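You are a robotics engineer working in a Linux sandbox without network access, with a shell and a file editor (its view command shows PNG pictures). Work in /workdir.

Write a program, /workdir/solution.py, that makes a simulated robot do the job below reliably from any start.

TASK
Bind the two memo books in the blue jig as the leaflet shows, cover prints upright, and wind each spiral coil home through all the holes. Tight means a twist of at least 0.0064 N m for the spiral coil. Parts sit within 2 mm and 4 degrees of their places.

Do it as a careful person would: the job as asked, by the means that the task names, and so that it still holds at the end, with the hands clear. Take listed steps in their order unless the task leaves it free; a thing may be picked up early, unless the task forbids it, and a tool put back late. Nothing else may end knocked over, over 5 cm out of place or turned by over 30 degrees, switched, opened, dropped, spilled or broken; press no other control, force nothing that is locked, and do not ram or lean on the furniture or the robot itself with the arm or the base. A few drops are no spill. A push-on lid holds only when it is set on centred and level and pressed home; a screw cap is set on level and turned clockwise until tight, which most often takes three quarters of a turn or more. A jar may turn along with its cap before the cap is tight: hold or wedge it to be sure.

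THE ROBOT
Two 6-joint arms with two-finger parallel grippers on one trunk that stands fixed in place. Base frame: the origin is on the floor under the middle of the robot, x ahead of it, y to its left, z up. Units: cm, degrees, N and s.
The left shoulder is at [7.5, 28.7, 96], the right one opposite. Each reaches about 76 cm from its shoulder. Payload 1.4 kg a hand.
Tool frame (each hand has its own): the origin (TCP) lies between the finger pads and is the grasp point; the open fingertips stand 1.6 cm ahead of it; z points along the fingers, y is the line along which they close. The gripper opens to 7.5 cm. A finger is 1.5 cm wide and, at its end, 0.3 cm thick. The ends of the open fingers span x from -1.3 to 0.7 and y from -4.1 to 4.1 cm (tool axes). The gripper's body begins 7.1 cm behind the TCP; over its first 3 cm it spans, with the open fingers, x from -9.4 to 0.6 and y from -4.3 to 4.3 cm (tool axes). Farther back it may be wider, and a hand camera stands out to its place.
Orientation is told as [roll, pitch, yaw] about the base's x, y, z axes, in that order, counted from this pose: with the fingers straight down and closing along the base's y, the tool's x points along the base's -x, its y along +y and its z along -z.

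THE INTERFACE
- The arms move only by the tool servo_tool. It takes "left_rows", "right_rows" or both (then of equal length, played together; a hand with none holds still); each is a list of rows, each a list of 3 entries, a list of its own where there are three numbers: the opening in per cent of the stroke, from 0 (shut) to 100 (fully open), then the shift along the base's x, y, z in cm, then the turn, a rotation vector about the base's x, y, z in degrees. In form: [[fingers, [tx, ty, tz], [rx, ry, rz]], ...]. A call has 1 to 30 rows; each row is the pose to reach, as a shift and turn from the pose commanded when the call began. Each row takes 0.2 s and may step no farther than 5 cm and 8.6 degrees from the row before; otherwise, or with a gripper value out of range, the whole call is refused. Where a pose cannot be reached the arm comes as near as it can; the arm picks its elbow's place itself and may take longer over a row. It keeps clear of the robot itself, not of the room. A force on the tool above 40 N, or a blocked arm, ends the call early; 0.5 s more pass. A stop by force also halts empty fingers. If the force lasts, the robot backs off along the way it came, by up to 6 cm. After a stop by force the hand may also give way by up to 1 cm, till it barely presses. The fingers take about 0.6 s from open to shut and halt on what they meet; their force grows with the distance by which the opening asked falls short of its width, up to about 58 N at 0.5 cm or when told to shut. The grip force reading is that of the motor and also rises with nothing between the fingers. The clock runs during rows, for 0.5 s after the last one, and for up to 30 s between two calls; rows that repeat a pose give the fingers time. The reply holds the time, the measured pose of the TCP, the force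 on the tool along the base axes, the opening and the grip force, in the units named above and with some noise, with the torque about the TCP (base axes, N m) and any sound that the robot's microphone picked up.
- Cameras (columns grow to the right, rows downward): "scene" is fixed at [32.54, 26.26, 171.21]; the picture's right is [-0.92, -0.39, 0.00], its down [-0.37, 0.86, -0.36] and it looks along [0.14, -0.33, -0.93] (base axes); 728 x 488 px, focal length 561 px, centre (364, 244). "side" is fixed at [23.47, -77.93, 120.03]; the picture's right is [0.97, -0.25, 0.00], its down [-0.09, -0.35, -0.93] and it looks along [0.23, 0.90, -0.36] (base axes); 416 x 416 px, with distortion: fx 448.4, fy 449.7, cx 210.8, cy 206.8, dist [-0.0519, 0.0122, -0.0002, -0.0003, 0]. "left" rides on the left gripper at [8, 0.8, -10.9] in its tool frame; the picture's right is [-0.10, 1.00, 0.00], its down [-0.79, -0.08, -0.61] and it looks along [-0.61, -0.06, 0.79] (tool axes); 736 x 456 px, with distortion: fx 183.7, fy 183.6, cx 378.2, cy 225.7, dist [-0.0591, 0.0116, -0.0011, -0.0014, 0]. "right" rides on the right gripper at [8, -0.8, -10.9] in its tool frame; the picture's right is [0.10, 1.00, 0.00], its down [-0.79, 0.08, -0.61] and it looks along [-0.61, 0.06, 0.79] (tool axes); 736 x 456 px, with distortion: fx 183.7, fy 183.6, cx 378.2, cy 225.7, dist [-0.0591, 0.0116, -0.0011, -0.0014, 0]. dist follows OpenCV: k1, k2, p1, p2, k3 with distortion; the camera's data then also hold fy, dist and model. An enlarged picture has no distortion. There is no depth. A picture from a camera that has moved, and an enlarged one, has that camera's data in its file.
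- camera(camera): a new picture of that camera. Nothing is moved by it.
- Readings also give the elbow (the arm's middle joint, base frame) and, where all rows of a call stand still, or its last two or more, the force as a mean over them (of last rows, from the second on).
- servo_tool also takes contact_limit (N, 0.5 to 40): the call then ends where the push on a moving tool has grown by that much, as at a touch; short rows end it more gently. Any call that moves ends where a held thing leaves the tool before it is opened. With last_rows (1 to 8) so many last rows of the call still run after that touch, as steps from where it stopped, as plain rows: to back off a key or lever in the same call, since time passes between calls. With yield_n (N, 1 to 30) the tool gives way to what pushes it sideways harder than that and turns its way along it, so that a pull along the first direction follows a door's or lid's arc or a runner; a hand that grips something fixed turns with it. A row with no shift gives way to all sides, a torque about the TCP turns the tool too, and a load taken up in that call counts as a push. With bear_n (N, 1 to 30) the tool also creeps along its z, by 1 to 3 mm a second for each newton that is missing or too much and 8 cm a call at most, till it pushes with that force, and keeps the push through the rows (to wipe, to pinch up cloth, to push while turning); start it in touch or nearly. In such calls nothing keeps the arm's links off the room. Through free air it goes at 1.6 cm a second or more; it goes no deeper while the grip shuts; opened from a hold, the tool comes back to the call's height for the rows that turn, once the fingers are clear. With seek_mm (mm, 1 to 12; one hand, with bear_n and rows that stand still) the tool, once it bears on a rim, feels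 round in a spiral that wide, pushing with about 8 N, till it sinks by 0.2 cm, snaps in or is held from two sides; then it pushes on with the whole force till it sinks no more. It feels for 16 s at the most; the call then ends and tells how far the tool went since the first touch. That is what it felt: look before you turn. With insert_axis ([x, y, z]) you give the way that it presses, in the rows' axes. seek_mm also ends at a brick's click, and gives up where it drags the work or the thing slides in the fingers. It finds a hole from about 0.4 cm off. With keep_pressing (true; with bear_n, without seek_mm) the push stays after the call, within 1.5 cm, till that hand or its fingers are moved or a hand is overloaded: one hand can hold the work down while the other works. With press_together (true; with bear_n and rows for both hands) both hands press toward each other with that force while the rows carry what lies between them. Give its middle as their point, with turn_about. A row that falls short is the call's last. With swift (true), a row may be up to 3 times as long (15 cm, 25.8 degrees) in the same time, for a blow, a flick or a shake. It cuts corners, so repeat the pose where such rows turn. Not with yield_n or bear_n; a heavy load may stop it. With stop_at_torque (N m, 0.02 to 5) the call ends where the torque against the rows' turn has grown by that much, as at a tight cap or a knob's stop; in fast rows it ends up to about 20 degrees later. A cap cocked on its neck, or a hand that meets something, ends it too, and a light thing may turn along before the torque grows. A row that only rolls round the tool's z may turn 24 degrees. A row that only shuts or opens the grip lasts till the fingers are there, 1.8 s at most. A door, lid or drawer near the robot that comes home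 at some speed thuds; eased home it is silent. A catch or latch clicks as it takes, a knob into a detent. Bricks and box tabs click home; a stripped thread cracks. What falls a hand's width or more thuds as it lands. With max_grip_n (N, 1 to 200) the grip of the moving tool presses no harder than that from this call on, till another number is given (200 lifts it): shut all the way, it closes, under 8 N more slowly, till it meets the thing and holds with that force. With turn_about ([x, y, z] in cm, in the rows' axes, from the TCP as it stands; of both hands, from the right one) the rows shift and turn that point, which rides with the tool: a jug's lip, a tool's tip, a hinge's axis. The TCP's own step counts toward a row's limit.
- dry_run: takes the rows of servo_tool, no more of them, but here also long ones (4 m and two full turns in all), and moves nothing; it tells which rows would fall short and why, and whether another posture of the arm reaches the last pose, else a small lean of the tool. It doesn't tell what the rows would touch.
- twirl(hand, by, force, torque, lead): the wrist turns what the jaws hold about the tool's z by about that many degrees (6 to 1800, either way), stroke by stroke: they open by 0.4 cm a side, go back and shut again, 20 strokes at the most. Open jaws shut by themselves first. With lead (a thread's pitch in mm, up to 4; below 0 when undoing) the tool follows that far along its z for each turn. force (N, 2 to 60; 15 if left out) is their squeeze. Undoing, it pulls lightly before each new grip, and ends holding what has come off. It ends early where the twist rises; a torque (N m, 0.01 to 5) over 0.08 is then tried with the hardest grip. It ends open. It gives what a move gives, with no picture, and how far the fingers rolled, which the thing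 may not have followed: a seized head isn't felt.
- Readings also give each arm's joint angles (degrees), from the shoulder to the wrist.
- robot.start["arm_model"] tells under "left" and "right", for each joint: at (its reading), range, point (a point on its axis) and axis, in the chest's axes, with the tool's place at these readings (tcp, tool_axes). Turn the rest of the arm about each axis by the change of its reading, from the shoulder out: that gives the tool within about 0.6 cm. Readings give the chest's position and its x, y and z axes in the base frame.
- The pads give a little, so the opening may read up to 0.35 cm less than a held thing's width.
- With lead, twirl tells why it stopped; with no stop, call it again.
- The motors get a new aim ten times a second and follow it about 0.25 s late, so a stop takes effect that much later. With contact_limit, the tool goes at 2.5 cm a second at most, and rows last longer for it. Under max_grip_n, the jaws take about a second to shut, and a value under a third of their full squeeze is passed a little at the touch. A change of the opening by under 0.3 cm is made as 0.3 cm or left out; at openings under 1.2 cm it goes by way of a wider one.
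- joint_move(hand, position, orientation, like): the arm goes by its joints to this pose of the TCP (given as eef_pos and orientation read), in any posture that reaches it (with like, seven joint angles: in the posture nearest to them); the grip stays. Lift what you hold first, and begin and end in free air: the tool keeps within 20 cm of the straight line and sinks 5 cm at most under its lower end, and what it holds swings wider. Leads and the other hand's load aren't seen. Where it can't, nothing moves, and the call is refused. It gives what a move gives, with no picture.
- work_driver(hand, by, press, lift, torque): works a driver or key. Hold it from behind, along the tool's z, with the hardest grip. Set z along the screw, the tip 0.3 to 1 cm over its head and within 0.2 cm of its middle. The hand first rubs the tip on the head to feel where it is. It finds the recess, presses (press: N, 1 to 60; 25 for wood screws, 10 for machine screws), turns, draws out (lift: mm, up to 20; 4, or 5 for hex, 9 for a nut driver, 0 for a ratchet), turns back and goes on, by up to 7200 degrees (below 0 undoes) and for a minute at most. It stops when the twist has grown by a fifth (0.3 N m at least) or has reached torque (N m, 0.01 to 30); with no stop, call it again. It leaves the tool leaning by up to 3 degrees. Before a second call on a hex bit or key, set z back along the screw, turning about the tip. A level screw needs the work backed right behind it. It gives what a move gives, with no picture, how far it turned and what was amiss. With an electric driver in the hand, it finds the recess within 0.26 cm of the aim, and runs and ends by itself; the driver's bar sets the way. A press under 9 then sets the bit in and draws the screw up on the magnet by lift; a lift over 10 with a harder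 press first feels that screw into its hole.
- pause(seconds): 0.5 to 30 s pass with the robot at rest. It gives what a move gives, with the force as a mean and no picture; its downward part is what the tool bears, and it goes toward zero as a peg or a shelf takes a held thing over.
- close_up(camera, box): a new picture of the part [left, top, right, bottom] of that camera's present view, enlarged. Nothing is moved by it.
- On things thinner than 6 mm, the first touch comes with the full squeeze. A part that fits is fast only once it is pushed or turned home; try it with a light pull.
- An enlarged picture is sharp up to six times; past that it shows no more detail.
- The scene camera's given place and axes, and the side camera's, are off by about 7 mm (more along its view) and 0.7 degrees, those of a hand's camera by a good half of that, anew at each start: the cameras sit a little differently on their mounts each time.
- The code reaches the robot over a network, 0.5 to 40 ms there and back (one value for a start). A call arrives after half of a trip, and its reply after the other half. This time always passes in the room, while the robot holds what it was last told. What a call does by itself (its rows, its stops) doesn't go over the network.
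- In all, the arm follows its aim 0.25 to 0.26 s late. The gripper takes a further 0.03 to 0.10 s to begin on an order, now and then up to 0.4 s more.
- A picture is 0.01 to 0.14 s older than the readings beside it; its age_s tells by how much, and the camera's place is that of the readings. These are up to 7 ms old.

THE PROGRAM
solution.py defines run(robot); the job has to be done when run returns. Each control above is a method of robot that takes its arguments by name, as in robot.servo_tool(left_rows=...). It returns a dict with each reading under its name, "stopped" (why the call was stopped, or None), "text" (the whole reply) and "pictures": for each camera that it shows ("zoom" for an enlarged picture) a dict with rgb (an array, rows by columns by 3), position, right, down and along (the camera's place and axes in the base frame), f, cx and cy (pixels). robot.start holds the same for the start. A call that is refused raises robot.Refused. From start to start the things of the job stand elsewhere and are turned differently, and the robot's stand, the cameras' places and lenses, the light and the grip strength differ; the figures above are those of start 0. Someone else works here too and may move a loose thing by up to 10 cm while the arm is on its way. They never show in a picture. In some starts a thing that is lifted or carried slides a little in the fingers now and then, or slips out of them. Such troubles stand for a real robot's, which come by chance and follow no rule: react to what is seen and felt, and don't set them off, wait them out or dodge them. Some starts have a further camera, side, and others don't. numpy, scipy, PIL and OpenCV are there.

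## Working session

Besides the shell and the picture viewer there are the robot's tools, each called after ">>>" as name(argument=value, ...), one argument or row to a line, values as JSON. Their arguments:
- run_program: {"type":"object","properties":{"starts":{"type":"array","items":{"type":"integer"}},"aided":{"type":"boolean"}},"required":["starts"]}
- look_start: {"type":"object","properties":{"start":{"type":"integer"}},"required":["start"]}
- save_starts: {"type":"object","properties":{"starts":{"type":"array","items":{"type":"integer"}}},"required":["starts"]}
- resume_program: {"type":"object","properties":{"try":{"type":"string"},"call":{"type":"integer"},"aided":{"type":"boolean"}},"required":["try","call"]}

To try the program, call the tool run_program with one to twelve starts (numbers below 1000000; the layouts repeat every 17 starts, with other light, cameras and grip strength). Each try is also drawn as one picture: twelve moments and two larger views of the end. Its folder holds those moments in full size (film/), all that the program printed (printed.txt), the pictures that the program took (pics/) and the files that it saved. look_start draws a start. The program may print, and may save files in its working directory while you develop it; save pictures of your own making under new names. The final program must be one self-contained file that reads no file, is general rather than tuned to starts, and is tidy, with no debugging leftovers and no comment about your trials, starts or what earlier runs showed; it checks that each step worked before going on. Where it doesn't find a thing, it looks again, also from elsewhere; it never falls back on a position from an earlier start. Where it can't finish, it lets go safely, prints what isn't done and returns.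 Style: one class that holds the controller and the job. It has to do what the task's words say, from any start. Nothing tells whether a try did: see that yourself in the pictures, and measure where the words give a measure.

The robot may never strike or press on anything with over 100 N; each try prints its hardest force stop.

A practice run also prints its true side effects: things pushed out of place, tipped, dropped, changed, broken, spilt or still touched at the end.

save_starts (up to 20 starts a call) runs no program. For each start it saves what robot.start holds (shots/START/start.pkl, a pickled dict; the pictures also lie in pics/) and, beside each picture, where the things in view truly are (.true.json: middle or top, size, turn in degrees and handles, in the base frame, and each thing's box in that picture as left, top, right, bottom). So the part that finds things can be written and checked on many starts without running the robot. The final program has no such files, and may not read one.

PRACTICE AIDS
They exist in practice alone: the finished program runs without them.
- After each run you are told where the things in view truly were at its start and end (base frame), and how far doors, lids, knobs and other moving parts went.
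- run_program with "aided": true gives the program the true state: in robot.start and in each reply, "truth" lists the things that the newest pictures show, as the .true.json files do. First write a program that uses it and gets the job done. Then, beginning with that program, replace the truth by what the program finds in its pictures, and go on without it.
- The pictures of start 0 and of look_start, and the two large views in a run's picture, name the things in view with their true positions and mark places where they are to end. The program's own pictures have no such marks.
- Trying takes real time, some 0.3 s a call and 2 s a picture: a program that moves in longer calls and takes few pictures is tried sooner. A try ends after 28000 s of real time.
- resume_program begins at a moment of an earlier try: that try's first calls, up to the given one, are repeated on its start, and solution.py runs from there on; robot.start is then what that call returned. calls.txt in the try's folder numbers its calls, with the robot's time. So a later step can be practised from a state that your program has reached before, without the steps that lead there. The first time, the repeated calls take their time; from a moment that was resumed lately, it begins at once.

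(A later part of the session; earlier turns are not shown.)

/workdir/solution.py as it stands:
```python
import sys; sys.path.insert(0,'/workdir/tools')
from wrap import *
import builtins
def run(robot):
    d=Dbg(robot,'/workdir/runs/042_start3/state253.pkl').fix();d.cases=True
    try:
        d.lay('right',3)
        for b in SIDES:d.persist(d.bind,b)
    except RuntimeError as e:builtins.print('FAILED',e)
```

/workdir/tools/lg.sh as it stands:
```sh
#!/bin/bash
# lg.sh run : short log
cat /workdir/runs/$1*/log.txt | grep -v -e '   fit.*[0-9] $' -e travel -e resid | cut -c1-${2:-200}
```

```bash
cd /workdir; tools/lg.sh 046 130 | grep -v -e "   up " -e "edge" -e "ends" | awk 'NR<150'
```

```text
== pressed right call 259 t=445.8
   error right 3 [0.14 0.28 0.55]
   touch 0.76 left [array([7.04, 2.3 ]), (np.float64(7.035918447747963), 0), (6, 0), (6.7, 0), array([6.7, 2.3])]
== pressed right call 276 t=489.0
   touch 0.7 right [array([1.48, 3.15]), (np.float64(1.4817220850112656), np.float64(0.8462798383580419)), (np.float64(1.481722085
   error right 3 [0.14 0.26 0.54]
   touch 0.76 left [array([7.04, 2.3 ]), (np.float64(7.0364893475404875), 0), (6, 0), (6.7, 0), array([6.7, 2.3])]
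== pressed right call 308 t=556.8
   touch 0.7 right [array([1.57, 3.14]), (np.float64(1.5676849774336459), np.float64(0.8354257460031413)), (np.float64(1.567684977
   error right 3 [0.14 0.25 0.53]
   touch 0.76 left [array([7.04, 2.3 ]), (np.float64(7.03934235123254), 0), (6, 0), (6.7, 0), array([6.7, 2.3])]
== pressed right call 336 t=620.1
   touch 0.7 right [array([1.61, 3.13]), (np.float64(1.6138236587784738), np.float64(0.831815437069167)), (np.float64(1.6138236587
   error right 3 [ 0.04 -0.07 -0.08]
   plan coil 0.34 ['left', 40, 3.2] -30 0
   width 1.74 foot -0.16
== picked left call 362 t=664.4
   watch 0.0 [72, 12, 8]
   fit135 r jig [0. 0. 0. 0. 0. 0.] sd [4.47 4.47 4.47 4.47 4.47 4.47] share 0.00 surprise 0 BAD
== hover left call 375 t=681.6
   peck 383 tries 7 landing [ 0.08 -0.02] bottom [ 0.08 -0.03 -0.14] 
   peck 397 tries 6 landing [-0.06  0.  ] bottom [-0.07  0.   -0.02] 
   peck 404 tries 2 landing [-0.06 -0.13] bottom [-0.02 -0.13 -0.1 ] 
   peck 413 tries 2 landing [-0.06 -0.  ] bottom [-0.07  0.01 -0.2 ] 
   peck 420 tries 1 landing [-0.15  0.01] bottom [-0.15  0.03 -0.01] 
   peck 432 tries 5 landing [ 0.14 -0.15] bottom [ 0.18 -0.17 -0.04] 
   peck 439 tries 1 landing [-0.02 -0.06] bottom [ 0.    0.04 -0.18] 
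   peck 447 tries 2 landing [-0.08 -0.13] bottom [-0.08 -0.13 -0.06] 
   peck 456 tries 3 landing [0.14 0.04] bottom [ 0.13  0.06 -0.14] 
   peck 463 tries 2 landing [-0.01 -0.  ] bottom [-0.03 -0.03 -0.28] 
   peck 471 tries 3 landing [ 0.13 -0.19] bottom [ 0.15 -0.21 -0.1 ] 
   peck 480 tries 3 landing [0.09 0.21] bottom [ 0.12  0.12 -0.08] 
   peck 486 tries 1 landing [-0.06  0.02] bottom [-0.04  0.06 -0.01] 
   peck 491 tries 1 landing [ 0.22 -0.  ] bottom [ 0.31 -0.02 -0.06] 
   peck 500 tries 1 landing [-0.21  0.22] bottom [-0.25  0.18 -0.01] 
   peck 508 tries 2 landing [ 0.05 -0.03] bottom [ 0.05  0.02 -0.01] 
   peck 515 tries 2 landing [0.16 0.15] bottom [ 0.16  0.22 -0.32] 
   peck 524 tries 3 landing [-0.25 -0.04] bottom [-0.26 -0.03 -0.04] 
   TROUBLE the coil doesn't catch in the left book
   watch 0.0 [72, 12, 8]
   fit241 r jig [0. 0. 0. 0. 0. 0.] sd [4.47 4.47 4.47 4.47 4.47 4.47] share 0.00 surprise 0 BAD
== hover left call 548 t=859.6
   peck 549 tries 0 landing [ 0.01 -0.05] bottom [ 0.04 -0.04 -0.12] 
   peck 558 tries 2 landing [-0.02 -0.01] bottom [-0.01  0.01 -0.06] 
   peck 564 tries 0 landing [-0.   -0.11] bottom [-0.02 -0.05 -0.05] 
   peck 571 tries 1 landing [0.02 0.06] bottom [ 0.01 -0.01 -0.  ] 
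   peck 584 tries 6 landing [-0.15 -0.03] bottom [-0.14 -0.01 -0.14] 
   peck 595 tries 2 landing [ 0.1  -0.12] bottom [ 0.1  -0.03 -0.19] 
== caught left call 602 t=912.6
   plan wind 0.0 left [60, 10]
   wind 608 down 0.35 
   wind 613 down 1.33 
   wind 618 down 2.57 
   wind 623 down 3.87 
   wind 628 down 5.24 
   wind 633 down 6.34 
   wind 640 down 7.08 
== wound left call 640 t=1064.0
   twist width 1.71
   wind 644 down 0.00 
   twist width 1.68
   wind 650 down 0.00 
   wind 653 down 7.13 
== tight left call 654 t=1092.1
   plan coil 1.01 ['left', 40, 3.2] -45 0
   width 1.68 foot -0.18
== picked left call 667 t=1118.0
   watch 0.01 [72, 12, 8]
   fit331 r jig [0. 0. 0. 0. 0. 0.] sd [4.47 4.47 4.47 4.47 4.47 4.47] share 0.00 surprise 0 BAD
== hover left call 684 t=1141.2
   peck 688 tries 1 landing [-0.02  0.01] bottom [ 0.05  0.12 -0.08] 
   peck 695 tries 2 landing [-0.03 -0.01] bottom [-0.02  0.07 -0.11] 
   peck 705 tries 3 landing [-0.04 -0.12] bottom [-0.08 -0.05 -0.07] 
   peck 714 tries 3 landing [ 0.01 -0.03] bottom [-0.2   0.03 -0.06] 
   peck 725 tries 3 landing [-0.12 -0.04] bottom [-0.2  -0.05 -0.09] 
   peck 735 tries 4 landing [ 0.1  -0.07] bottom [ 0.16 -0.02 -0.05] 
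   peck 742 tries 2 landing [-0.04 -0.02] bottom [-0.07 -0.08 -0.26] 
   peck 750 tries 2 landing [-0.06 -0.11] bottom [-0.09 -0.11 -0.06] 
   peck 761 tries 4 landing [0.2  0.12] bottom [ 0.11  0.2  -0.39] 
== caught left call 771 t=1226.9
   plan wind 0.9 right [60, 10]
   wind 777 down 0.33 
   wind 782 down 0.82 
   wind 787 down 0.81 
   wind 792 down 0.81 
   wind 797 down 0.97 
   wind 802 down 1.33 
   TROUBLE the coil of the right book doesn't turn
   plan wind 0.9 right [60, 10]
   wind 813 down 1.33 
   wind 818 down 1.71 
   wind 823 down 1.79 
   wind 828 down 1.90 
   wind 833 down 2.21 
   TROUBLE the coil of the right book doesn't turn
   plan wind 0.9 right [60, 10]
   wind 844 down 2.22 
   wind 849 down 2.62 
   wind 854 down 2.70 
   wind 859 down 2.85 
   wind 864 down 3.21 
   TROUBLE the coil of the right book doesn't turn
   plan wind 0.91 right [60, 10]
   wind 875 down 3.21 
   wind 880 down 3.46 
   wind 885 down 3.49 
   wind 890 down 3.57 
   wind 895 down 3.70 
   TROUBLE the coil of the right book doesn't turn
```

```bash
cd /workdir; for r in 036 037 039 040; do echo "--$r"; grep -h -E "peck|caught|plan coil|wind .*down (0.00|7)" runs/${r}*/printed.txt | cut -c1-210 | head -34; done
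```

```text
--036
--037
   plan coil 0.01 ['left', 40, 3.2] 0 0
   peck 252 landing [ 0.02 -0.04] tries 1 bottom [ 0.01 -0.08  0.01] coil [-0.42 12.75  7.98] yaw -62.0 tilt 16 | b [-0.17  0.    0.04] 15 | f [-1.21  0.    0.07] 15
   peck 260 landing [-0.15 -0.01] tries 3 bottom [-0.15 -0.04 -0.05] coil [-0.51 12.75  7.95] yaw -62.0 tilt 16 | b [-0.17  0.    0.04] 15 | f [-1.21  0.    0.07] 15
   peck 266 landing [0.02 0.11] tries 1 bottom [-0.01  0.12 -0.03] coil [-0.39 12.85  7.88] yaw -62.0 tilt 16 | b [-0.17  0.    0.04] 15 | f [-1.21  0.    0.07] 15
   peck 276 landing [0.03 0.  ] tries 4 bottom [0.03 0.03 0.  ] coil [-0.42 12.75  7.98] yaw -62.0 tilt 16 | b [-0.17  0.    0.04] 15 | f [-1.21  0.    0.07] 15
   peck 282 landing [-0.04 -0.15] tries 1 bottom [-0.05 -0.08 -0.06] coil [-0.51 12.65  7.95] yaw -62.0 tilt 16 | b [-0.17  0.    0.04] 15 | f [-1.21  0.    0.07] 15
   peck 288 landing [-0.03 -0.  ] tries 1 bottom [-0.05 -0.1   0.07] coil [-0.51 12.75  7.95] yaw -62.0 tilt 16 | b [-0.17  0.    0.04] 15 | f [-1.21  0.    0.07] 15
   peck 294 landing [-0.1   0.09] tries 1 bottom [-0.1   0.05 -0.24] coil [-0.56 12.85  7.74] yaw -62.0 tilt 17 | b [-0.17  0.    0.04] 15 | f [-1.21  0.    0.07] 15
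   peck 303 landing [0.15 0.1 ] tries 4 bottom [ 0.14  0.04 -0.03] coil [-0.32 12.85  8.01] yaw -62.0 tilt 16 | b [-0.17  0.    0.04] 15 | f [-1.21  0.    0.07] 15
   peck 310 landing [ 0.11 -0.13] tries 2 bottom [ 0.13 -0.07 -0.3 ] coil [-0.31 12.65  7.59] yaw -62.0 tilt 16 | b [-0.17  0.    0.04] 15 | f [-1.21  0.    0.07] 15
   peck 320 landing [-0.21 -0.08] tries 4 bottom [-0.2   0.02 -0.35] coil [-0.6  12.75  7.52] yaw -62.0 tilt 16 | b [-0.17  0.    0.04] 15 | f [-1.17  0.    0.29] 15
== caught left call 323 t=493.6
--039
   plan coil 0.01 ['left', 40, 3.2] 0 0
   peck 257 tries 5 landing [0.11 0.03] bottom [-0.22  0.07 -0.07] coil [-0.63 12.95  7.61] yaw -60.0 tilt 17 | b [-0.17  0.    0.04] 15 | f [-1.21  0.    0.07] 15
   peck 265 tries 3 landing [-0.08 -0.  ] bottom [-0.09  0.02 -0.36] coil [-0.55 12.75  7.32] yaw -61.0 tilt 16 | b [-0.17  0.    0.04] 16 | f [-1.21  0.    0.07] 16
== caught left call 276 t=465.8
   wind 315 down 0.00 coil [-0.71 12.75  0.55] yaw -61.0 tilt 16 | b [-0.27  0.    0.01] 16 | f [-1.21  0.    0.07] 16
   plan coil 0.5 ['left', 40, 3.2] 0 0
   peck 361 tries 5 landing [0.42 0.13] bottom [0.55 0.17 1.23] coil [ 0.08 12.75  7.29] yaw -64.0 tilt 23 | b [-0.17  0.1   0.04] 17 | f [-1.12  0.1   0.09] 17
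   peck 378 tries 5 landing [ 0.36 -0.04] bottom [ 0.44 -0.09  1.19] coil [ 0.08 12.75  7.29] yaw -64.0 tilt 23 | b [-0.17  0.1   0.04] 17 | f [-1.12  0.1   0.09] 17
   peck 395 tries 5 landing [ 0.33 -0.04] bottom [ 0.33 -0.23  1.17] coil [ 0.08 12.75  7.29] yaw -64.0 tilt 23 | b [-0.17  0.1   0.04] 17 | f [-1.12  0.1   0.09] 17
   peck 412 tries 5 landing [ 0.28 -0.07] bottom [ 0.35 -0.14  1.2 ] coil [ 0.08 12.75  7.29] yaw -64.0 tilt 23 | b [-0.17  0.1   0.04] 17 | f [-1.12  0.1   0.09] 17
   peck 429 tries 5 landing [ 0.3  -0.03] bottom [ 0.38 -0.03  1.21] coil [ 0.08 12.85  7.29] yaw -64.0 tilt 23 | b [-0.17  0.1   0.04] 17 | f [-1.12  0.1   0.09] 17
   peck 446 tries 5 landing [ 0.26 -0.04] bottom [ 0.38 -0.05  1.23] coil [ 0.08 12.85  7.29] yaw -64.0 tilt 23 | b [-0.17  0.1   0.04] 17 | f [-1.12  0.1   0.09] 17
   peck 463 tries 5 landing [ 0.24 -0.02] bottom [ 0.38 -0.    1.22] coil [ 0.08 12.85  7.29] yaw -64.0 tilt 23 | b [-0.17  0.1   0.04] 17 | f [-1.12  0.1   0.09] 17
   peck 480 tries 5 landing [0.33 0.09] bottom [ 0.3  -0.14  1.22] coil [ 0.08 12.85  7.29] yaw -64.0 tilt 23 | b [-0.17  0.1   0.04] 17 | f [-1.12  0.1   0.09] 17
   peck 497 tries 5 landing [0.26 0.08] bottom [0.41 0.18 1.24] coil [ 0.08 12.85  7.29] yaw -65.0 tilt 23 | b [-0.17  0.1   0.04] 17 | f [-1.12  0.1   0.09] 17
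   peck 514 tries 5 landing [0.27 0.  ] bottom [ 0.41 -0.01  1.24] coil [ 0.08 12.85  7.29] yaw -65.0 tilt 23 | b [-0.17  0.1   0.04] 17 | f [-1.12  0.1   0.09] 17
   peck 531 tries 5 landing [ 0.25 -0.01] bottom [0.41 0.03 1.25] coil [ 0.08 12.85  7.29] yaw -65.0 tilt 23 | b [-0.17  0.1   0.04] 17 | f [-1.12  0.1   0.09] 17
   peck 548 tries 5 landing [0.34 0.07] bottom [ 0.37 -0.09  1.26] coil [ 0.18 12.85  7.31] yaw -65.0 tilt 23 | b [-0.17  0.1   0.04] 17 | f [-1.12  0.1   0.09] 17
   peck 565 tries 5 landing [0.33 0.12] bottom [ 0.33 -0.04  1.26] coil [ 0.08 12.85  7.29] yaw -65.0 tilt 23 | b [-0.17  0.1   0.04] 17 | f [-1.12  0.1   0.09] 17
   peck 582 tries 5 landing [ 0.22 -0.15] bottom [ 0.31 -0.14  1.25] coil [ 0.08 12.85  7.29] yaw -66.0 tilt 23 | b [-0.17  0.1   0.04] 17 | f [-1.12  0.1   0.09] 17
--040
   plan coil 0.01 ['left', 40, 3.2] 0 0
   peck 250 tries 2 landing [-0.05  0.06] bottom [-0.05  0.16 -0.12] coil [-0.63 12.75  7.61] yaw -61.0 tilt 16 | b [-0.17  0.    0.04] 15 | f [-1.21  0.    0.07] 15
   peck 258 tries 3 landing [-0.19 -0.03] bottom [-0.22 -0.04 -0.01] coil [-0.75 12.75  7.68] yaw -61.0 tilt 16 | b [-0.17  0.    0.04] 15 | f [-1.21  0.    0.07] 15
   peck 265 tries 2 landing [-0.06  0.11] bottom [-0.09  0.09 -0.  ] coil [-0.66 12.95  7.71] yaw -61.0 tilt 16 | b [-0.17  0.    0.04] 15 | f [-1.21  0.    0.07] 15
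   peck 272 tries 2 landing [ 0.08 -0.  ] bottom [ 0.02 -0.02 -0.43] coil [-0.46 12.75  7.35] yaw -62.0 tilt 16 | b [-0.27  0.    0.01] 16 | f [-1.21  0.    0.07] 16
== caught left call 280 t=463.5
   wind 311 down 7.04 coil [-0.71 12.65  0.55] yaw -45.0 tilt 16 | b [-0.27  0.    0.01] 16 | f [-1.21  0.    0.07] 16
   wind 314 down 7.06 coil [-0.71 12.65  0.55] yaw -51.0 tilt 16 | b [-0.27  0.    0.01] 16 | f [-1.21  0.    0.07] 16
   wind 322 down 0.00 coil [-0.8  12.65  0.53] yaw -63.0 tilt 15 | b [-0.29  0.    0.11] 16 | f [-1.31  0.    0.04] 15
   wind 325 down 7.11 coil [-0.71 12.65  0.55] yaw -63.0 tilt 16 | b [-0.27  0.    0.01] 16 | f [-1.21  0.    0.07] 16
   plan coil 0.5 ['left', 40, 3.2] 0 0
   peck 360 tries 1 landing [-0.02  0.  ] bottom [ 0.01  0.04 -0.19] coil [-0.51 12.85  7.54] yaw -61.0 tilt 16 | b [-0.17  0.1   0.04] 15 | f [-1.21  0.1   0.07] 15
   peck 365 tries 0 landing [-0.05  0.03] bottom [-0.08  0.02 -0.08] coil [-0.53 12.85  7.64] yaw -60.0 tilt 17 | b [-0.27  0.1   0.01] 16 | f [-1.21  0.1   0.07] 16
   peck 371 tries 1 landing [-0.05  0.09] bottom [-0.02  0.12 -0.39] coil [-0.46 12.85  7.35] yaw -60.0 tilt 17 | b [-0.29  0.1   0.11] 16 | f [-1.24  0.1   0.16] 17
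== caught left call 380 t=683.4
   wind 411 down 7.06 coil [-0.71 12.75  0.55] yaw -46.0 tilt 16 | b [-0.27  0.1   0.01] 16 | f [-1.21  0.1   0.07] 16
   wind 414 down 7.08 coil [-0.71 12.75  0.55] yaw -49.0 tilt 16 | b [-0.27  0.1   0.01] 16 | f [-1.21  0.1   0.07] 16
   wind 419 down 0.00 coil [-0.71 12.75  0.55] yaw -60.0 tilt 15 | b [-0.29  0.1   0.11] 15 | f [-1.21  0.1   0.07] 15
   wind 422 down 7.11 coil [-0.71 12.75  0.55] yaw -60.0 tilt 15 | b [-0.29  0.1   0.11] 15 | f [-1.21  0.1   0.07] 15
```

```bash
cd /workdir; for r in 016 017 018 019 020 021 022; do echo "--$r"; tail -n +4 runs/${r}*/solution.py | cut -c1-170 | head -22; grep -v -e "   fit" -e travel -e belief runs/${r}*/printed.txt | cut -c1-130 | tail -14; done
```

```text
--016
    d=Dbg(robot,'/workdir/runs/015_start10/state272.pkl').fix();s='left';d.n=273
    d.stand_by('right',(0,0,0));d.tr('start',pic=True)
    C=inverse(d.tool(s))@d.where('left load');f=C[:3,:3].T@Z;az0=np.degrees(np.arctan2(f[1],f[0]))
    def at(up,az,C=C):return d.trough(s)@pose((-.6,12.48,7.6+up),turn(Z*(az-az0)))@inverse(C)
    d.line(s,at(.5,50)) if 0 else d.drive(s,d.trace(s,[at(.6,a) for a in range(-55,51,5)])[0]);d.home_in(s,at(.5,50),point=C[:3,3]);d.tr('az50',pic=True)
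    d.look(s,'jig','left load');print(gap(d.trough(s),d.where('left load')))
    d.mark('ready',s)
    d.line(s,at(-.15,50),step=.2);d.tr('down');d.tr('down',pic=True);print(gap(d.trough(s),d.where('left load')))
    for a in range(50,-60,-20):
        d.drive(s,d.trace(s,[at(-.2-(50-b)/360*PITCH,b) for b in range(a-4,a-21,-4)])[0]);d.tr(f'az{a-20}',pic=True);print('     ',gap(d.trough(s),d.where('left load')))
    d.mark('turned',s)
    d.line(s,d.tool(s)@C@pose(.5*Z)@inverse(C),step=.2);d.tr('pulled',pic=True)
Traceback (most recent call last):
  File "solution.py", line 4, in run
    d=Dbg(robot,'/workdir/runs/015_start10/state272.pkl').fix();s='left';d.n=273
      ~~~^^^^^^^^^^^^^^^^^^^^^^^^^^^^^^^^^^^^^^^^^^^^^^^^
  File "/workdir/tools/wrap.py", line 11, in __init__
    s.robot=robot;s.__dict__.update(pickle.load(open(state,'rb')));s.now.update(robot.start)
                                                ~~~~^^^^^^^^^^^^
FileNotFoundError: [Errno 2] No such file or directory: '/workdir/runs/015_start10/state272.pkl'
--017
    d=Dbg(robot,'/workdir/runs/015_start10/state273.pkl').fix();s='left';d.n=273
    d.stand_by('right',(0,0,0));d.tr('start',pic=True)
    C=inverse(d.tool(s))@d.where('left load');f=C[:3,:3].T@Z;az0=np.degrees(np.arctan2(f[1],f[0]))
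    def at(up,az,C=C):return d.trough(s)@pose((-.6,12.48,7.6+up),turn(Z*(az-az0)))@inverse(C)
    d.line(s,at(.5,50)) if 0 else d.drive(s,d.trace(s,[at(.6,a) for a in range(-55,51,5)])[0]);d.home_in(s,at(.5,50),point=C[:3,3]);d.tr('az50',pic=True)
    d.look(s,'jig','left load');print(gap(d.trough(s),d.where('left load')))
    d.mark('ready',s)
    d.line(s,at(-.15,50),step=.2);d.tr('down');d.tr('down',pic=True);print(gap(d.trough(s),d.where('left load')))
    for a in range(50,-60,-20):
        d.drive(s,d.trace(s,[at(-.2-(50-b)/360*PITCH,b) for b in range(a-4,a-21,-4)])[0]);d.tr(f'az{a-20}',pic=True);print('     ',gap(d.trough(s),d.where('left load')))
    d.mark('turned',s)
    d.line(s,d.tool(s)@C@pose(.5*Z)@inverse(C),step=.2);d.tr('pulled',pic=True)
az30 286  ba [52.4, 17.0, 79.4] -90.0 15 fr [51.4, 17.1, 79.7] -90.0 15 sp [54.4, 22.6, 87.8] -23.0 15 | F [6.5, -1.3, 2.2] w 1.77
      [-0.09 12.4   7.81 -1.27 -0.92 66.22]
az10 288  ba [52.4, 17.0, 79.3] -90.0 15 fr [51.4, 17.1, 79.6] -90.0 15 sp [54.5, 22.3, 87.7] -45.0 15 | F [6.0, -2.1, 2.4] w 1.77
      [ 0.15 12.03  7.86 -0.75 -1.31 44.63]
az-10 290  ba [52.4, 17.0, 79.3] -90.0 15 fr [51.3, 17.1, 79.6] -90.0 13 sp [54.4, 22.2, 87.8] -65.0 15 | F [4.2, -2.6, 2.5] w 1.7
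      [ 0.01 11.84  7.83 -0.52 -1.67 23.94]
az-30 292  ba [52.4, 17.0, 79.3] -90.0 15 fr [51.3, 17.1, 79.6] -90.0 13 sp [54.5, 22.8, 87.9] -84.0 14 | F [-5.3, -1.2, 3.8] w 1.
      [ 0.08 12.32  7.92 -0.12 -2.16  4.56]
az-50 294  ba [52.4, 17.0, 79.3] -90.0 15 fr [51.1, 17.0, 79.7] -90.0 11 sp [54.3, 22.9, 87.8] -103.0 14 | F [-5.2, -1.3, 3.0] w 1
      [ -0.33  12.46   7.6    1.32  -1.27 -15.18]
az-70 296  ba [52.4, 17.0, 79.3] -90.0 15 fr [51.1, 17.0, 79.7] -90.0 10 sp [54.1, 23.3, 87.8] -114.0 13 | F [-4.6, 0.0, 4.9] w 1.
      [ -0.78  12.57   7.22   1.21  -0.36 -34.87]
== turned left call 296 t=397.7
pulled 298  ba [52.3, 17.0, 79.4] -90.0 14 fr [50.9, 17.0, 79.7] -90.0 7 sp [53.7, 23.4, 87.9] -114.0 14 | F [-7.6, -1.1, 2.6] w 1
--018
    d=Dbg(robot,'/workdir/runs/015_start10/state263.pkl').fix();s='left';d.J=(52,9.5,74)
    d.things['left load'].body=coil();d.loosen('left load',[.3,.3,.2,1,1,0]);d.look(s,'left load',border=1.5);d.look(s,'left load',border=1.5)
    def at(up,az,x=-.62,y=12.8):
        C=inverse(d.tool(s))@d.where('left load');f=C[:3,:3].T@Z;az0=np.degrees(np.arctan2(f[1],f[0]))
        return d.trough(s)@pose((x,y,7.6+up),turn(Z*(az-az0)))@inverse(C)
    tip=lambda:(inverse(d.tool(s))@d.where('left load'))[:3,3]
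    d.travel(s,at(2.5,-50))
    for az in(-50,-20,10,40):
        d.drive(s,d.trace(s,[at(1.8,a) for a in range(max(-50,az-25),az+1,5)])[0]);d.tr(f'az{az}');d.look(s,'jig');d.look(s,'left load',border=1.5);d.tr('looked',pic=Fals
    d.line(s,at(.7,40));d.home_in(s,at(.7,40),point=tip(),within=.1,tries=8);d.look(s,'jig');d.look('right','jig','left load');d.tr('over')
    d.mark('ready',s)
    for up in(.4,.1,-.2,-.5):
        d.home_in(s,at(up,40),point=tip(),within=.1,tries=3);d.tr(f'up{up}');d.save()
az-50    269 coil [-0.21 12.55  8.35] yaw -104.0 tilt 16 | b [-0.17  0.    0.04] 15 | f [-1.21  0.    0.07] 15 
looked   271 coil [-0.21 12.55  8.35] yaw -105.0 tilt 16 | b [-0.17  0.    0.04] 15 | f [-1.21  0.    0.07] 15 
az-20    273 coil [-0.63 12.45  8.75] yaw -76.0 tilt 15 | b [-0.17  0.    0.04] 15 | f [-1.21  0.    0.07] 15 
looked   275 coil [-0.53 12.55  8.78] yaw -76.0 tilt 15 | b [-0.17  0.    0.04] 15 | f [-1.21  0.    0.07] 15 
az10     277 coil [-0.46 12.45  9.31] yaw -46.0 tilt 14 | b [-0.17  0.    0.04] 15 | f [-1.21  0.    0.07] 15 
looked   279 coil [-0.56 12.55  9.29] yaw -46.0 tilt 15 | b [-0.17  0.    0.04] 15 | f [-1.21  0.    0.07] 15 
az40     281 coil [-0.05 12.35  9.32] yaw -15.0 tilt 14 | b [-0.17  0.    0.04] 15 | f [-1.21  0.    0.07] 15 
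looked   283 coil [-0.32 12.45  9.15] yaw -15.0 tilt 15 | b [-0.17  0.    0.04] 15 | f [-1.21  0.    0.07] 15 
over     295 coil [-0.53 12.55  7.64] yaw -15.0 tilt 15 | b [-0.17  0.    0.04] 15 | f [-1.21  0.    0.07] 15 
== ready left call 295 t=386.9
up0.4    299 coil [-0.63 12.55  7.61] yaw -15.0 tilt 15 | b [-0.17  0.    0.04] 15 | f [-1.21  0.    0.07] 15 
up0.1    303 coil [-0.65 12.75  7.3 ] yaw -15.0 tilt 16 | b [-0.17  0.    0.04] 15 | f [-1.21  0.    0.07] 16 
up-0.2   307 coil [-0.43 12.85  7.25] yaw -15.0 tilt 17 | b [-0.17  0.    0.04] 16 | f [-1.12  0.    0.09] 16 
up-0.5   311 coil [-0.43 12.85  7.25] yaw -15.0 tilt 16 | b [-0.17  0.    0.04] 16 | f [-1.14  0.    0.19] 16 
--019
    d=Dbg(robot,'/workdir/runs/018_start10/state303.pkl').fix();s='left'
    d.tr('start')
    for az in range(30,-41,-10):
        up=0-(40-az)/360*PITCH
        d.drive(s,d.trace(s,[d.at(up,az+5),d.at(up,az)])[0]);p=[d.reading(s)[:3,3]]
        for k in range(2):d.call('pause',seconds=.5);p.append(d.reading(s)[:3,3])
        print('creep',np.diff(p,axis=0).ravel());d.tr(f'az{az}');d.save()
    d.grip(s,3.2);d.call('pause',seconds=1);d.tr('open')
az20     312 coil [-0.43 12.75  7.25] yaw -35.0 tilt 17 | b [-0.17  0.    0.04] 16 | f [-1.21  0.    0.07] 16 
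creep [ 0.03 -0.05 -0.01  0.    0.    0.  ]
az10     316 coil [-0.53 12.65  7.23] yaw -45.0 tilt 16 | b [-0.27  0.    0.01] 16 | f [-1.21  0.    0.07] 16 
creep [ 0.   -0.08 -0.01  0.    0.    0.  ]
az0      320 coil [-0.53 12.75  7.23] yaw -56.0 tilt 16 | b [-0.27  0.    0.01] 16 | f [-1.21  0.    0.07] 16 
creep [-0.01 -0.03 -0.01  0.    0.    0.  ]
az-10    324 coil [-0.53 12.65  7.23] yaw -65.0 tilt 16 | b [-0.27  0.    0.01] 16 | f [-1.21  0.    0.07] 16 
creep [-0.05 -0.01  0.    0.    0.    0.01]
az-20    328 coil [-0.72 12.75  7.18] yaw -75.0 tilt 15 | b [-0.29  0.    0.11] 15 | f [-1.21  0.1   0.07] 15 
creep [-0.02  0.01  0.    0.    0.01  0.  ]
az-30    332 coil [-0.72 12.75  7.18] yaw -85.0 tilt 15 | b [-0.29  0.    0.11] 15 | f [-1.21  0.1   0.07] 15 
creep [-0.04 -0.02  0.01  0.    0.    0.  ]
az-40    336 coil [-0.69 12.75  7.08] yaw -93.0 tilt 15 | b [-0.17  0.    0.04] 16 | f [-1.21  0.    0.07] 16 
open     339 coil [-0.6  12.75  7.1 ] yaw -93.0 tilt 16 | b [-0.17  0.    0.04] 16 | f [-1.21  0.    0.07] 16 
--020
    d=Dbg(robot,'/workdir/runs/018_start10/state295.pkl').fix();s='left';L='left load'
    d.line(s,d.at(1.5,40))
    v=d.snap(s,'held',carry(d.where(L),post(1,-1.5,11)),1)
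    d.things[L].place=d.things[L].place@pose(-.4*Z,turn(-Z*360*.4/PITCH))
    for k,(x,y) in enumerate([(-.6,12.4),(-.6,13.2),(-.25,12.8),(-.95,12.8),(-.6,12.55),(-.6,13.05),(-.6,12.8)]):
        d.line(s,d.at(.7,20,x,y));d.look(s,'jig',L)
        n=d.n;ok=d.home_in(s,d.at(.35,20,x,y),point=d.tip(),within=.1,tries=8);print(ok,d.n-n);d.tr(f'{x} {y}')
        d.line(s,d.at(-.4,20,x,y),step=.25);d.tr('down')
        d.line(s,d.at(.7,20,x,y),step=.25);d.tr('up')
down     351 coil [-0.85 12.55  7.66] yaw -34.0 tilt 14 | b [-0.17  0.    0.04] 15 | f [-1.29 -0.1   0.36] 14 
up       353 coil [-1.1  12.45  8.21] yaw -33.0 tilt 14 | b [-0.17  0.    0.04] 15 | f [-1.32 -0.1   0.87] 14 
True 3
-0.6 12.55 359 coil [-0.71 12.45  7.9 ] yaw -33.0 tilt 15 | b [-0.17  0.    0.04] 15 | f [-1.22 -0.1   0.48] 15 
down     361 coil [-0.53 12.45  7.64] yaw -34.0 tilt 15 | b [-0.17  0.    0.04] 15 | f [-1.17 -0.1   0.29] 15 
up       363 coil [-0.78 12.35  7.78] yaw -32.0 tilt 15 | b [-0.17  0.    0.04] 15 | f [-1.19 -0.1   0.38] 15 
True 6
-0.6 13.05 372 coil [-0.61 12.65  7.93] yaw -33.0 tilt 16 | b [-0.17  0.    0.04] 15 | f [-1.17  0.    0.7 ] 15 
down     374 coil [-0.55 12.85  7.32] yaw -33.0 tilt 16 | b [-0.17  0.    0.04] 16 | f [-1.21  0.1   0.07] 16 
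up       376 coil [-0.62 12.85  8.34] yaw -33.0 tilt 16 | b [-0.17  0.    0.04] 16 | f [-1.18  0.    1.11] 16 
True 6
-0.6 12.8 385 coil [-0.66 12.65  8.12] yaw -32.0 tilt 15 | b [-0.17  0.    0.04] 16 | f [-1.2 -0.1  0.8] 15 
down     387 coil [-0.65 12.65  7.3 ] yaw -32.0 tilt 16 | b [-0.17  0.    0.04] 15 | f [-1.21  0.    0.07] 15 
up       389 coil [-0.74 12.55  8.41] yaw -32.0 tilt 15 | b [-0.17  0.    0.04] 15 | f [-1.18 -0.1   1.11] 15 
--021
    d=Dbg(robot,'/workdir/runs/015_start10/state263.pkl').fix();s='left';d.J=(52,9.5,74);L='left load';d.note_fit=lambda *a:None
    d.things[L].body=coil();d.loosen(L,[.3,.3,.2,1,1,0]);d.look(s,L,border=1.5);d.look(s,L,border=1.5)
    d.things[L].place=d.things[L].place@pose(-.4*Z,turn(-Z*360*.4/PITCH))
    d.travel(s,d.at(2.5,20));d.look(s,'jig');del d.note_fit;d.mark('hover',s);d.note_fit=lambda *a:None
    for dx,dy in((0,1),(1,0),(0,-1),(-1,0)):
      for r in(.7,.6,.5,.4,.3,.2,.1,0):
        x,y=-.6+r*dx,12.8+r*dy
        d.line(s,d.at(1,20,x,y));d.look(s,'jig')
        d.home_in(s,d.at(.7,20,x,y),point=d.tip(),within=.1,tries=5)
        d.line(s,d.at(-.35,20,x,y),step=.25);a=d.true('spiral coil');b=gap(d.trough(s),d.where(L))[:3]
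        d.line(s,d.at(1,20,x,y),step=.25);c=d.true('front cover');print(dx,dy,r,'down',a,'belief',b,'cover',c[[0,1,2,4]])
        if c[2]>.4:break
      d.line(s,d.at(-.2,20,x,y),step=.25)
      for az in(35,50):
        d.drive(s,d.trace(s,[d.at(-.2,a) for a in range(az-10,az+1,5)])[0]);d.line(s,d.at(.7,az),step=.25);c=d.true('front cover');print('undo',az,c,d.true('spiral coil',
        if c[2]<.25:break
        d.line(s,d.at(-.2,az),step=.25)
      else:return
== hover left call 267 t=371.0
undo 35 [ -1.21   0.     0.07 -90.    15.  ] [ -0.86  12.25   8.07 -16.    16.  ]
undo 35 [ -1.21   0.     0.07 -90.    15.  ] [ -0.67  12.45   8.53 -15.    17.  ]
undo 35 [ -1.21   0.     0.07 -90.    16.  ] [ -0.38  12.65   8.61 -12.    26.  ]
undo 35 [ -1.21   0.     0.07 -90.    16.  ] [ -0.26  12.75   8.54 -13.    32.  ]
--022
    d=Dbg(robot,'/workdir/runs/018_start10/state295.pkl').fix();s='left'
    print(d.true('front cover'),d.true('spiral coil',pic=False))
[ -1.21   0.     0.07 -90.    15.  ] [ -0.63  12.45   8.75 -16.    15.  ]
```

```bash
cd /workdir; cut -c1-170 runs/021*/printed.txt | grep -v -e "   fit" -e travel | head -40; for r in 023 024 025 026 ; do echo "--$r"; tail -n +4 runs/${r}*/solution.py | cut -c1-170 | head -14; done;  grep -v -e "   fit" -e travel -e belief runs/020*/printed.txt | cut -c1-130 | head -14
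```

```text
== hover left call 267 t=371.0
0 1 0.7 down [ -0.53  13.35   7.64 -31.    15.  ] belief [-0.33 13.5   7.45] cover [-1.21  0.    0.07 15.  ]
0 1 0.6 down [ -0.46  13.05   7.76 -31.    15.  ] belief [-0.19 13.22  7.64] cover [-1.21  0.    0.07 15.  ]
0 1 0.5 down [ -0.75  12.95   7.68 -31.    15.  ] belief [-0.53 13.33  7.64] cover [-1.21  0.    0.07 15.  ]
0 1 0.4 down [ -0.75  12.85   7.68 -31.    15.  ] belief [-0.53 13.15  7.65] cover [-1.21  0.    0.07 15.  ]
0 1 0.3 down [ -0.73  12.75   7.59 -31.    15.  ] belief [-0.51 13.09  7.54] cover [-1.21  0.    0.07 15.  ]
0 1 0.2 down [ -0.85  12.65   7.66 -31.    15.  ] belief [-0.53 12.94  7.65] cover [-1.21  0.    0.07 15.  ]
0 1 0.1 down [ -0.63  12.45   7.61 -31.    15.  ] belief [-0.44 12.77  7.62] cover [-1.21  0.    0.07 15.  ]
0 1 0 down [ -0.53  12.25   7.64 -31.    15.  ] belief [-0.25 12.48  7.66] cover [-1.21  0.    0.07 15.  ]
undo 35 [ -1.21   0.     0.07 -90.    15.  ] [ -0.86  12.25   8.07 -16.    16.  ]
1 0 0.7 down [ -0.02  12.65   7.67 -31.    16.  ] belief [ 0.19 12.86  7.39] cover [-1.21  0.    0.07 15.  ]
1 0 0.6 down [ -0.02  12.55   7.67 -31.    16.  ] belief [ 0.19 12.95  7.48] cover [-1.21  0.    0.07 15.  ]
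1 0 0.5 down [ -0.02  12.55   7.67 -31.    16.  ] belief [ 0.13 12.81  7.56] cover [-1.21  0.    0.07 15.  ]
1 0 0.4 down [ -0.2   12.45   7.94 -31.    16.  ] belief [ 0.05 12.63  7.66] cover [-1.21  0.    0.07 15.  ]
1 0 0.3 down [ -0.22  12.45   7.62 -31.    16.  ] belief [ 0.02 12.61  7.58] cover [-1.21  0.    0.07 15.  ]
1 0 0.2 down [ -0.44  12.45   7.67 -31.    17.  ] belief [-0.25 12.8   7.56] cover [-1.21  0.    0.07 15.  ]
1 0 0.1 down [ -0.44  12.45   7.67 -31.    17.  ] belief [-0.26 12.86  7.49] cover [-1.21  0.    0.07 15.  ]
1 0 0 down [ -0.63  12.55   7.61 -30.    17.  ] belief [-0.42 12.75  7.33] cover [-1.21  0.    0.07 15.  ]
undo 35 [ -1.21   0.     0.07 -90.    15.  ] [ -0.67  12.45   8.53 -15.    17.  ]
0 -1 0.7 down [ -0.53  11.95   7.64 -30.    18.  ] belief [-0.38 12.06  7.49] cover [-1.21  0.    0.07 15.  ]
0 -1 0.6 down [ -0.34  11.95   7.69 -30.    18.  ] belief [-0.15 11.94  7.5 ] cover [-1.21  0.    0.07 16.  ]
0 -1 0.5 down [ -0.44  12.15   7.67 -30.    20.  ] belief [-0.39 12.13  7.5 ] cover [-1.21  0.    0.07 16.  ]
0 -1 0.4 down [ -0.15  12.35   7.74 -27.    26.  ] belief [-0.18 12.44  7.51] cover [-1.21  0.    0.07 16.  ]
0 -1 0.3 down [ -0.24  12.25   7.72 -28.    27.  ] belief [-0.3  12.44  7.58] cover [-1.21  0.    0.07 16.  ]
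0 -1 0.2 down [ -0.44  12.65   7.67 -28.    27.  ] belief [-0.53 12.51  7.57] cover [-1.21  0.    0.07 16.  ]
0 -1 0.1 down [ -0.34  12.55   7.69 -28.    27.  ] belief [-0.36 12.8   7.59] cover [-1.21  0.    0.07 16.  ]
0 -1 0 down [ -0.24  12.55   7.72 -28.    26.  ] belief [-0.32 12.72  7.5 ] cover [-1.21  0.    0.07 16.  ]
undo 35 [ -1.21   0.     0.07 -90.    16.  ] [ -0.38  12.65   8.61 -12.    26.  ]
-1 0 0.7 down [ -1.21  12.55   7.46 -28.    27.  ] belief [-1.27 12.8   7.27] cover [-1.21  0.    0.07 16.  ]
-1 0 0.6 down [ -0.85  12.65   7.66 -28.    27.  ] belief [-0.92 12.59  7.5 ] cover [-1.21  0.    0.07 16.  ]
-1 0 0.5 down [ -0.75  12.65   7.68 -28.    27.  ] belief [-0.78 12.78  7.53] cover [-1.21  0.    0.07 16.  ]
-1 0 0.4 down [ -0.85  12.65   7.66 -28.    27.  ] belief [-0.87 12.62  7.54] cover [-1.21  0.    0.07 16.  ]
-1 0 0.3 down [ -0.56  12.65   7.74 -28.    28.  ] belief [-0.66 12.82  7.46] cover [-1.21  0.    0.07 16.  ]
-1 0 0.2 down [ -0.56  12.65   7.74 -28.    28.  ] belief [-0.64 12.81  7.63] cover [-1.21  0.    0.07 16.  ]
-1 0 0.1 down [ -0.12  12.75   7.65 -29.    32.  ] belief [-0.38 12.64  7.37] cover [-1.21  0.    0.07 16.  ]
-1 0 0 down [ -0.12  12.65   7.65 -29.    32.  ] belief [-0.29 12.71  7.52] cover [-1.21  0.    0.07 16.  ]
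undo 35 [ -1.21   0.     0.07 -90.    16.  ] [ -0.26  12.75   8.54 -13.    32.  ]
--023
    d=Dbg(robot,'/workdir/runs/021_start10/state267.pkl').fix();s='left';L='left load';d.note_fit=lambda *a:None
    def rep(t):
        c=d.true('front cover');print(t,d.n,'coil',d.true('spiral coil',pic=False),'belief',gap(d.trough(s),d.where(L))[:5],'cover',c[[0,1,2,4]]);d.save();return c[2]>.25
    x,y=-.5,12.95;az=40
    d.line(s,d.at(1.2,az,x,y));d.look(s,'jig');d.look(s,L,border=1.5);d.home_in(s,d.at(1.1,az,x,y),point=d.tip(),within=.1,tries=5);rep('hover')
    for up in(.6,.3,.05):
        d.home_in(s,d.at(up,az,x,y),point=d.tip(),within=.12,tries=2)
        if rep(f'up {up}'):return
        d.call('pause',seconds=5)
        if rep('dwell'):return
        for k in range(2):
            az-=8;d.drive(s,d.trace(s,[d.at(up,az+4,x,y),d.at(up,az,x,y)])[0])
            if rep(f'turn {az}'):return
    d.line(s,d.at(1,az,x,y));rep('lift')
--024
    d=Dbg(robot,'/workdir/runs/021_start10/state267.pkl').fix();s='left';L='left load';d.note_fit=lambda *a:None
    def rep(t):
        c=d.true('front cover');print(t,d.n,'coil',d.true('spiral coil',pic=False),'belief',gap(d.trough(s),d.where(L))[:5],'cover',c[[0,1,2,4]]);d.save();return c[2]>.25
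    x,y=-.5,12.95;az=40
    d.line(s,d.at(1.2,az,x,y));d.look(s,'jig');d.look(s,L,border=1.5);d.home_in(s,d.at(1.1,az,x,y),point=d.tip(),within=.1,tries=5);rep('hover')
    for up in(.6,.3,.05):
        d.home_in(s,d.at(up,az,x,y),point=d.tip(),within=.12,tries=2)
        if rep(f'up {up}'):return
        d.call('pause',seconds=5)
        if rep('dwell'):return
        for k in range(2):
            az-=8;d.drive(s,d.trace(s,[d.at(up,az+4,x,y),d.at(up,az,x,y)])[0])
            if rep(f'turn {az}'):return
    d.line(s,d.at(1,az,x,y));rep('lift')
--025
    d=Dbg(robot,'/workdir/runs/024_start10/state297.pkl').fix();s='left';L='left load';d.note_fit=lambda *a:None
    def rep(t):
        c=d.true('front cover');k=d.true('spiral coil',pic=False);print(t,d.n,'coil',k,'belief',gap(d.trough(s),d.where(L))[:5],'cover',c[[0,1,2,4]],d.now['left_ft_force'
    x,y=-.5,12.98;az=8
    for up in(-.2,-.5):
        d.line(s,d.at(up,az,x,y),step=.2)
        if rep(f'up {up}'):return
        d.call('pause',seconds=5)
        if rep('dwell'):return
        for k in(2,4,8):
            az-=k;d.drive(s,d.trace(s,[d.at(up,az+k/2,x,y),d.at(up,az,x,y)])[0])
            if rep(f'turn {az}'):return
    d.line(s,d.at(1,az,x,y));rep('lift')
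--026
    d=Dbg(robot,'/workdir/runs/018_start10/state295.pkl').fix();s='left'
    print(d.true('front cover'),d.true('spiral coil',pic=False))
False 8
-0.6 12.4 308 coil [-0.66 12.35  8.12] yaw -36.0 tilt 15 | b [-0.17  0.    0.04] 15 | f [-1.17 -0.1   0.7 ] 15 
down     310 coil [-0.53 12.35  7.64] yaw -37.0 tilt 16 | b [-0.27  0.    0.01] 15 | f [-1.17 -0.1   0.29] 16 
up       312 coil [-0.7  12.25  8.63] yaw -36.0 tilt 15 | b [-0.29  0.    0.11] 15 | f [-1.21 -0.1   1.21] 15 
False 8
-0.6 13.2 323 coil [-0.57 12.85  8.15] yaw -36.0 tilt 16 | b [-0.27  0.    0.01] 16 | f [-1.16  0.1   1.01] 16 
down     325 coil [-0.55 12.85  7.32] yaw -36.0 tilt 16 | b [-0.17  0.    0.04] 16 | f [-1.14  0.1   0.19] 16 
up       327 coil [-0.52 12.85  8.37] yaw -37.0 tilt 16 | b [-0.17  0.    0.04] 16 | f [-1.21  0.1   1.21] 16 
False 8
-0.25 12.8 338 coil [-0.3  12.75  7.91] yaw -36.0 tilt 18 | b [-0.27  0.    0.01] 17 | f [-1.2  0.   0.8] 18 
down     340 coil [-0.27 12.75  7.81] yaw -36.0 tilt 18 | b [-0.27  0.    0.01] 17 | f [-1.17  0.    0.7 ] 17 
up       342 coil [-0.42 12.75  7.98] yaw -36.0 tilt 17 | b [-0.29  0.    0.11] 17 | f [-1.2  0.   0.8] 17 
True 4
-0.95 12.8 349 coil [-0.95 12.55  8.04] yaw -34.0 tilt 14 | b [-0.17  0.    0.04] 15 | f [-1.3  -0.1   0.77] 14 
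```

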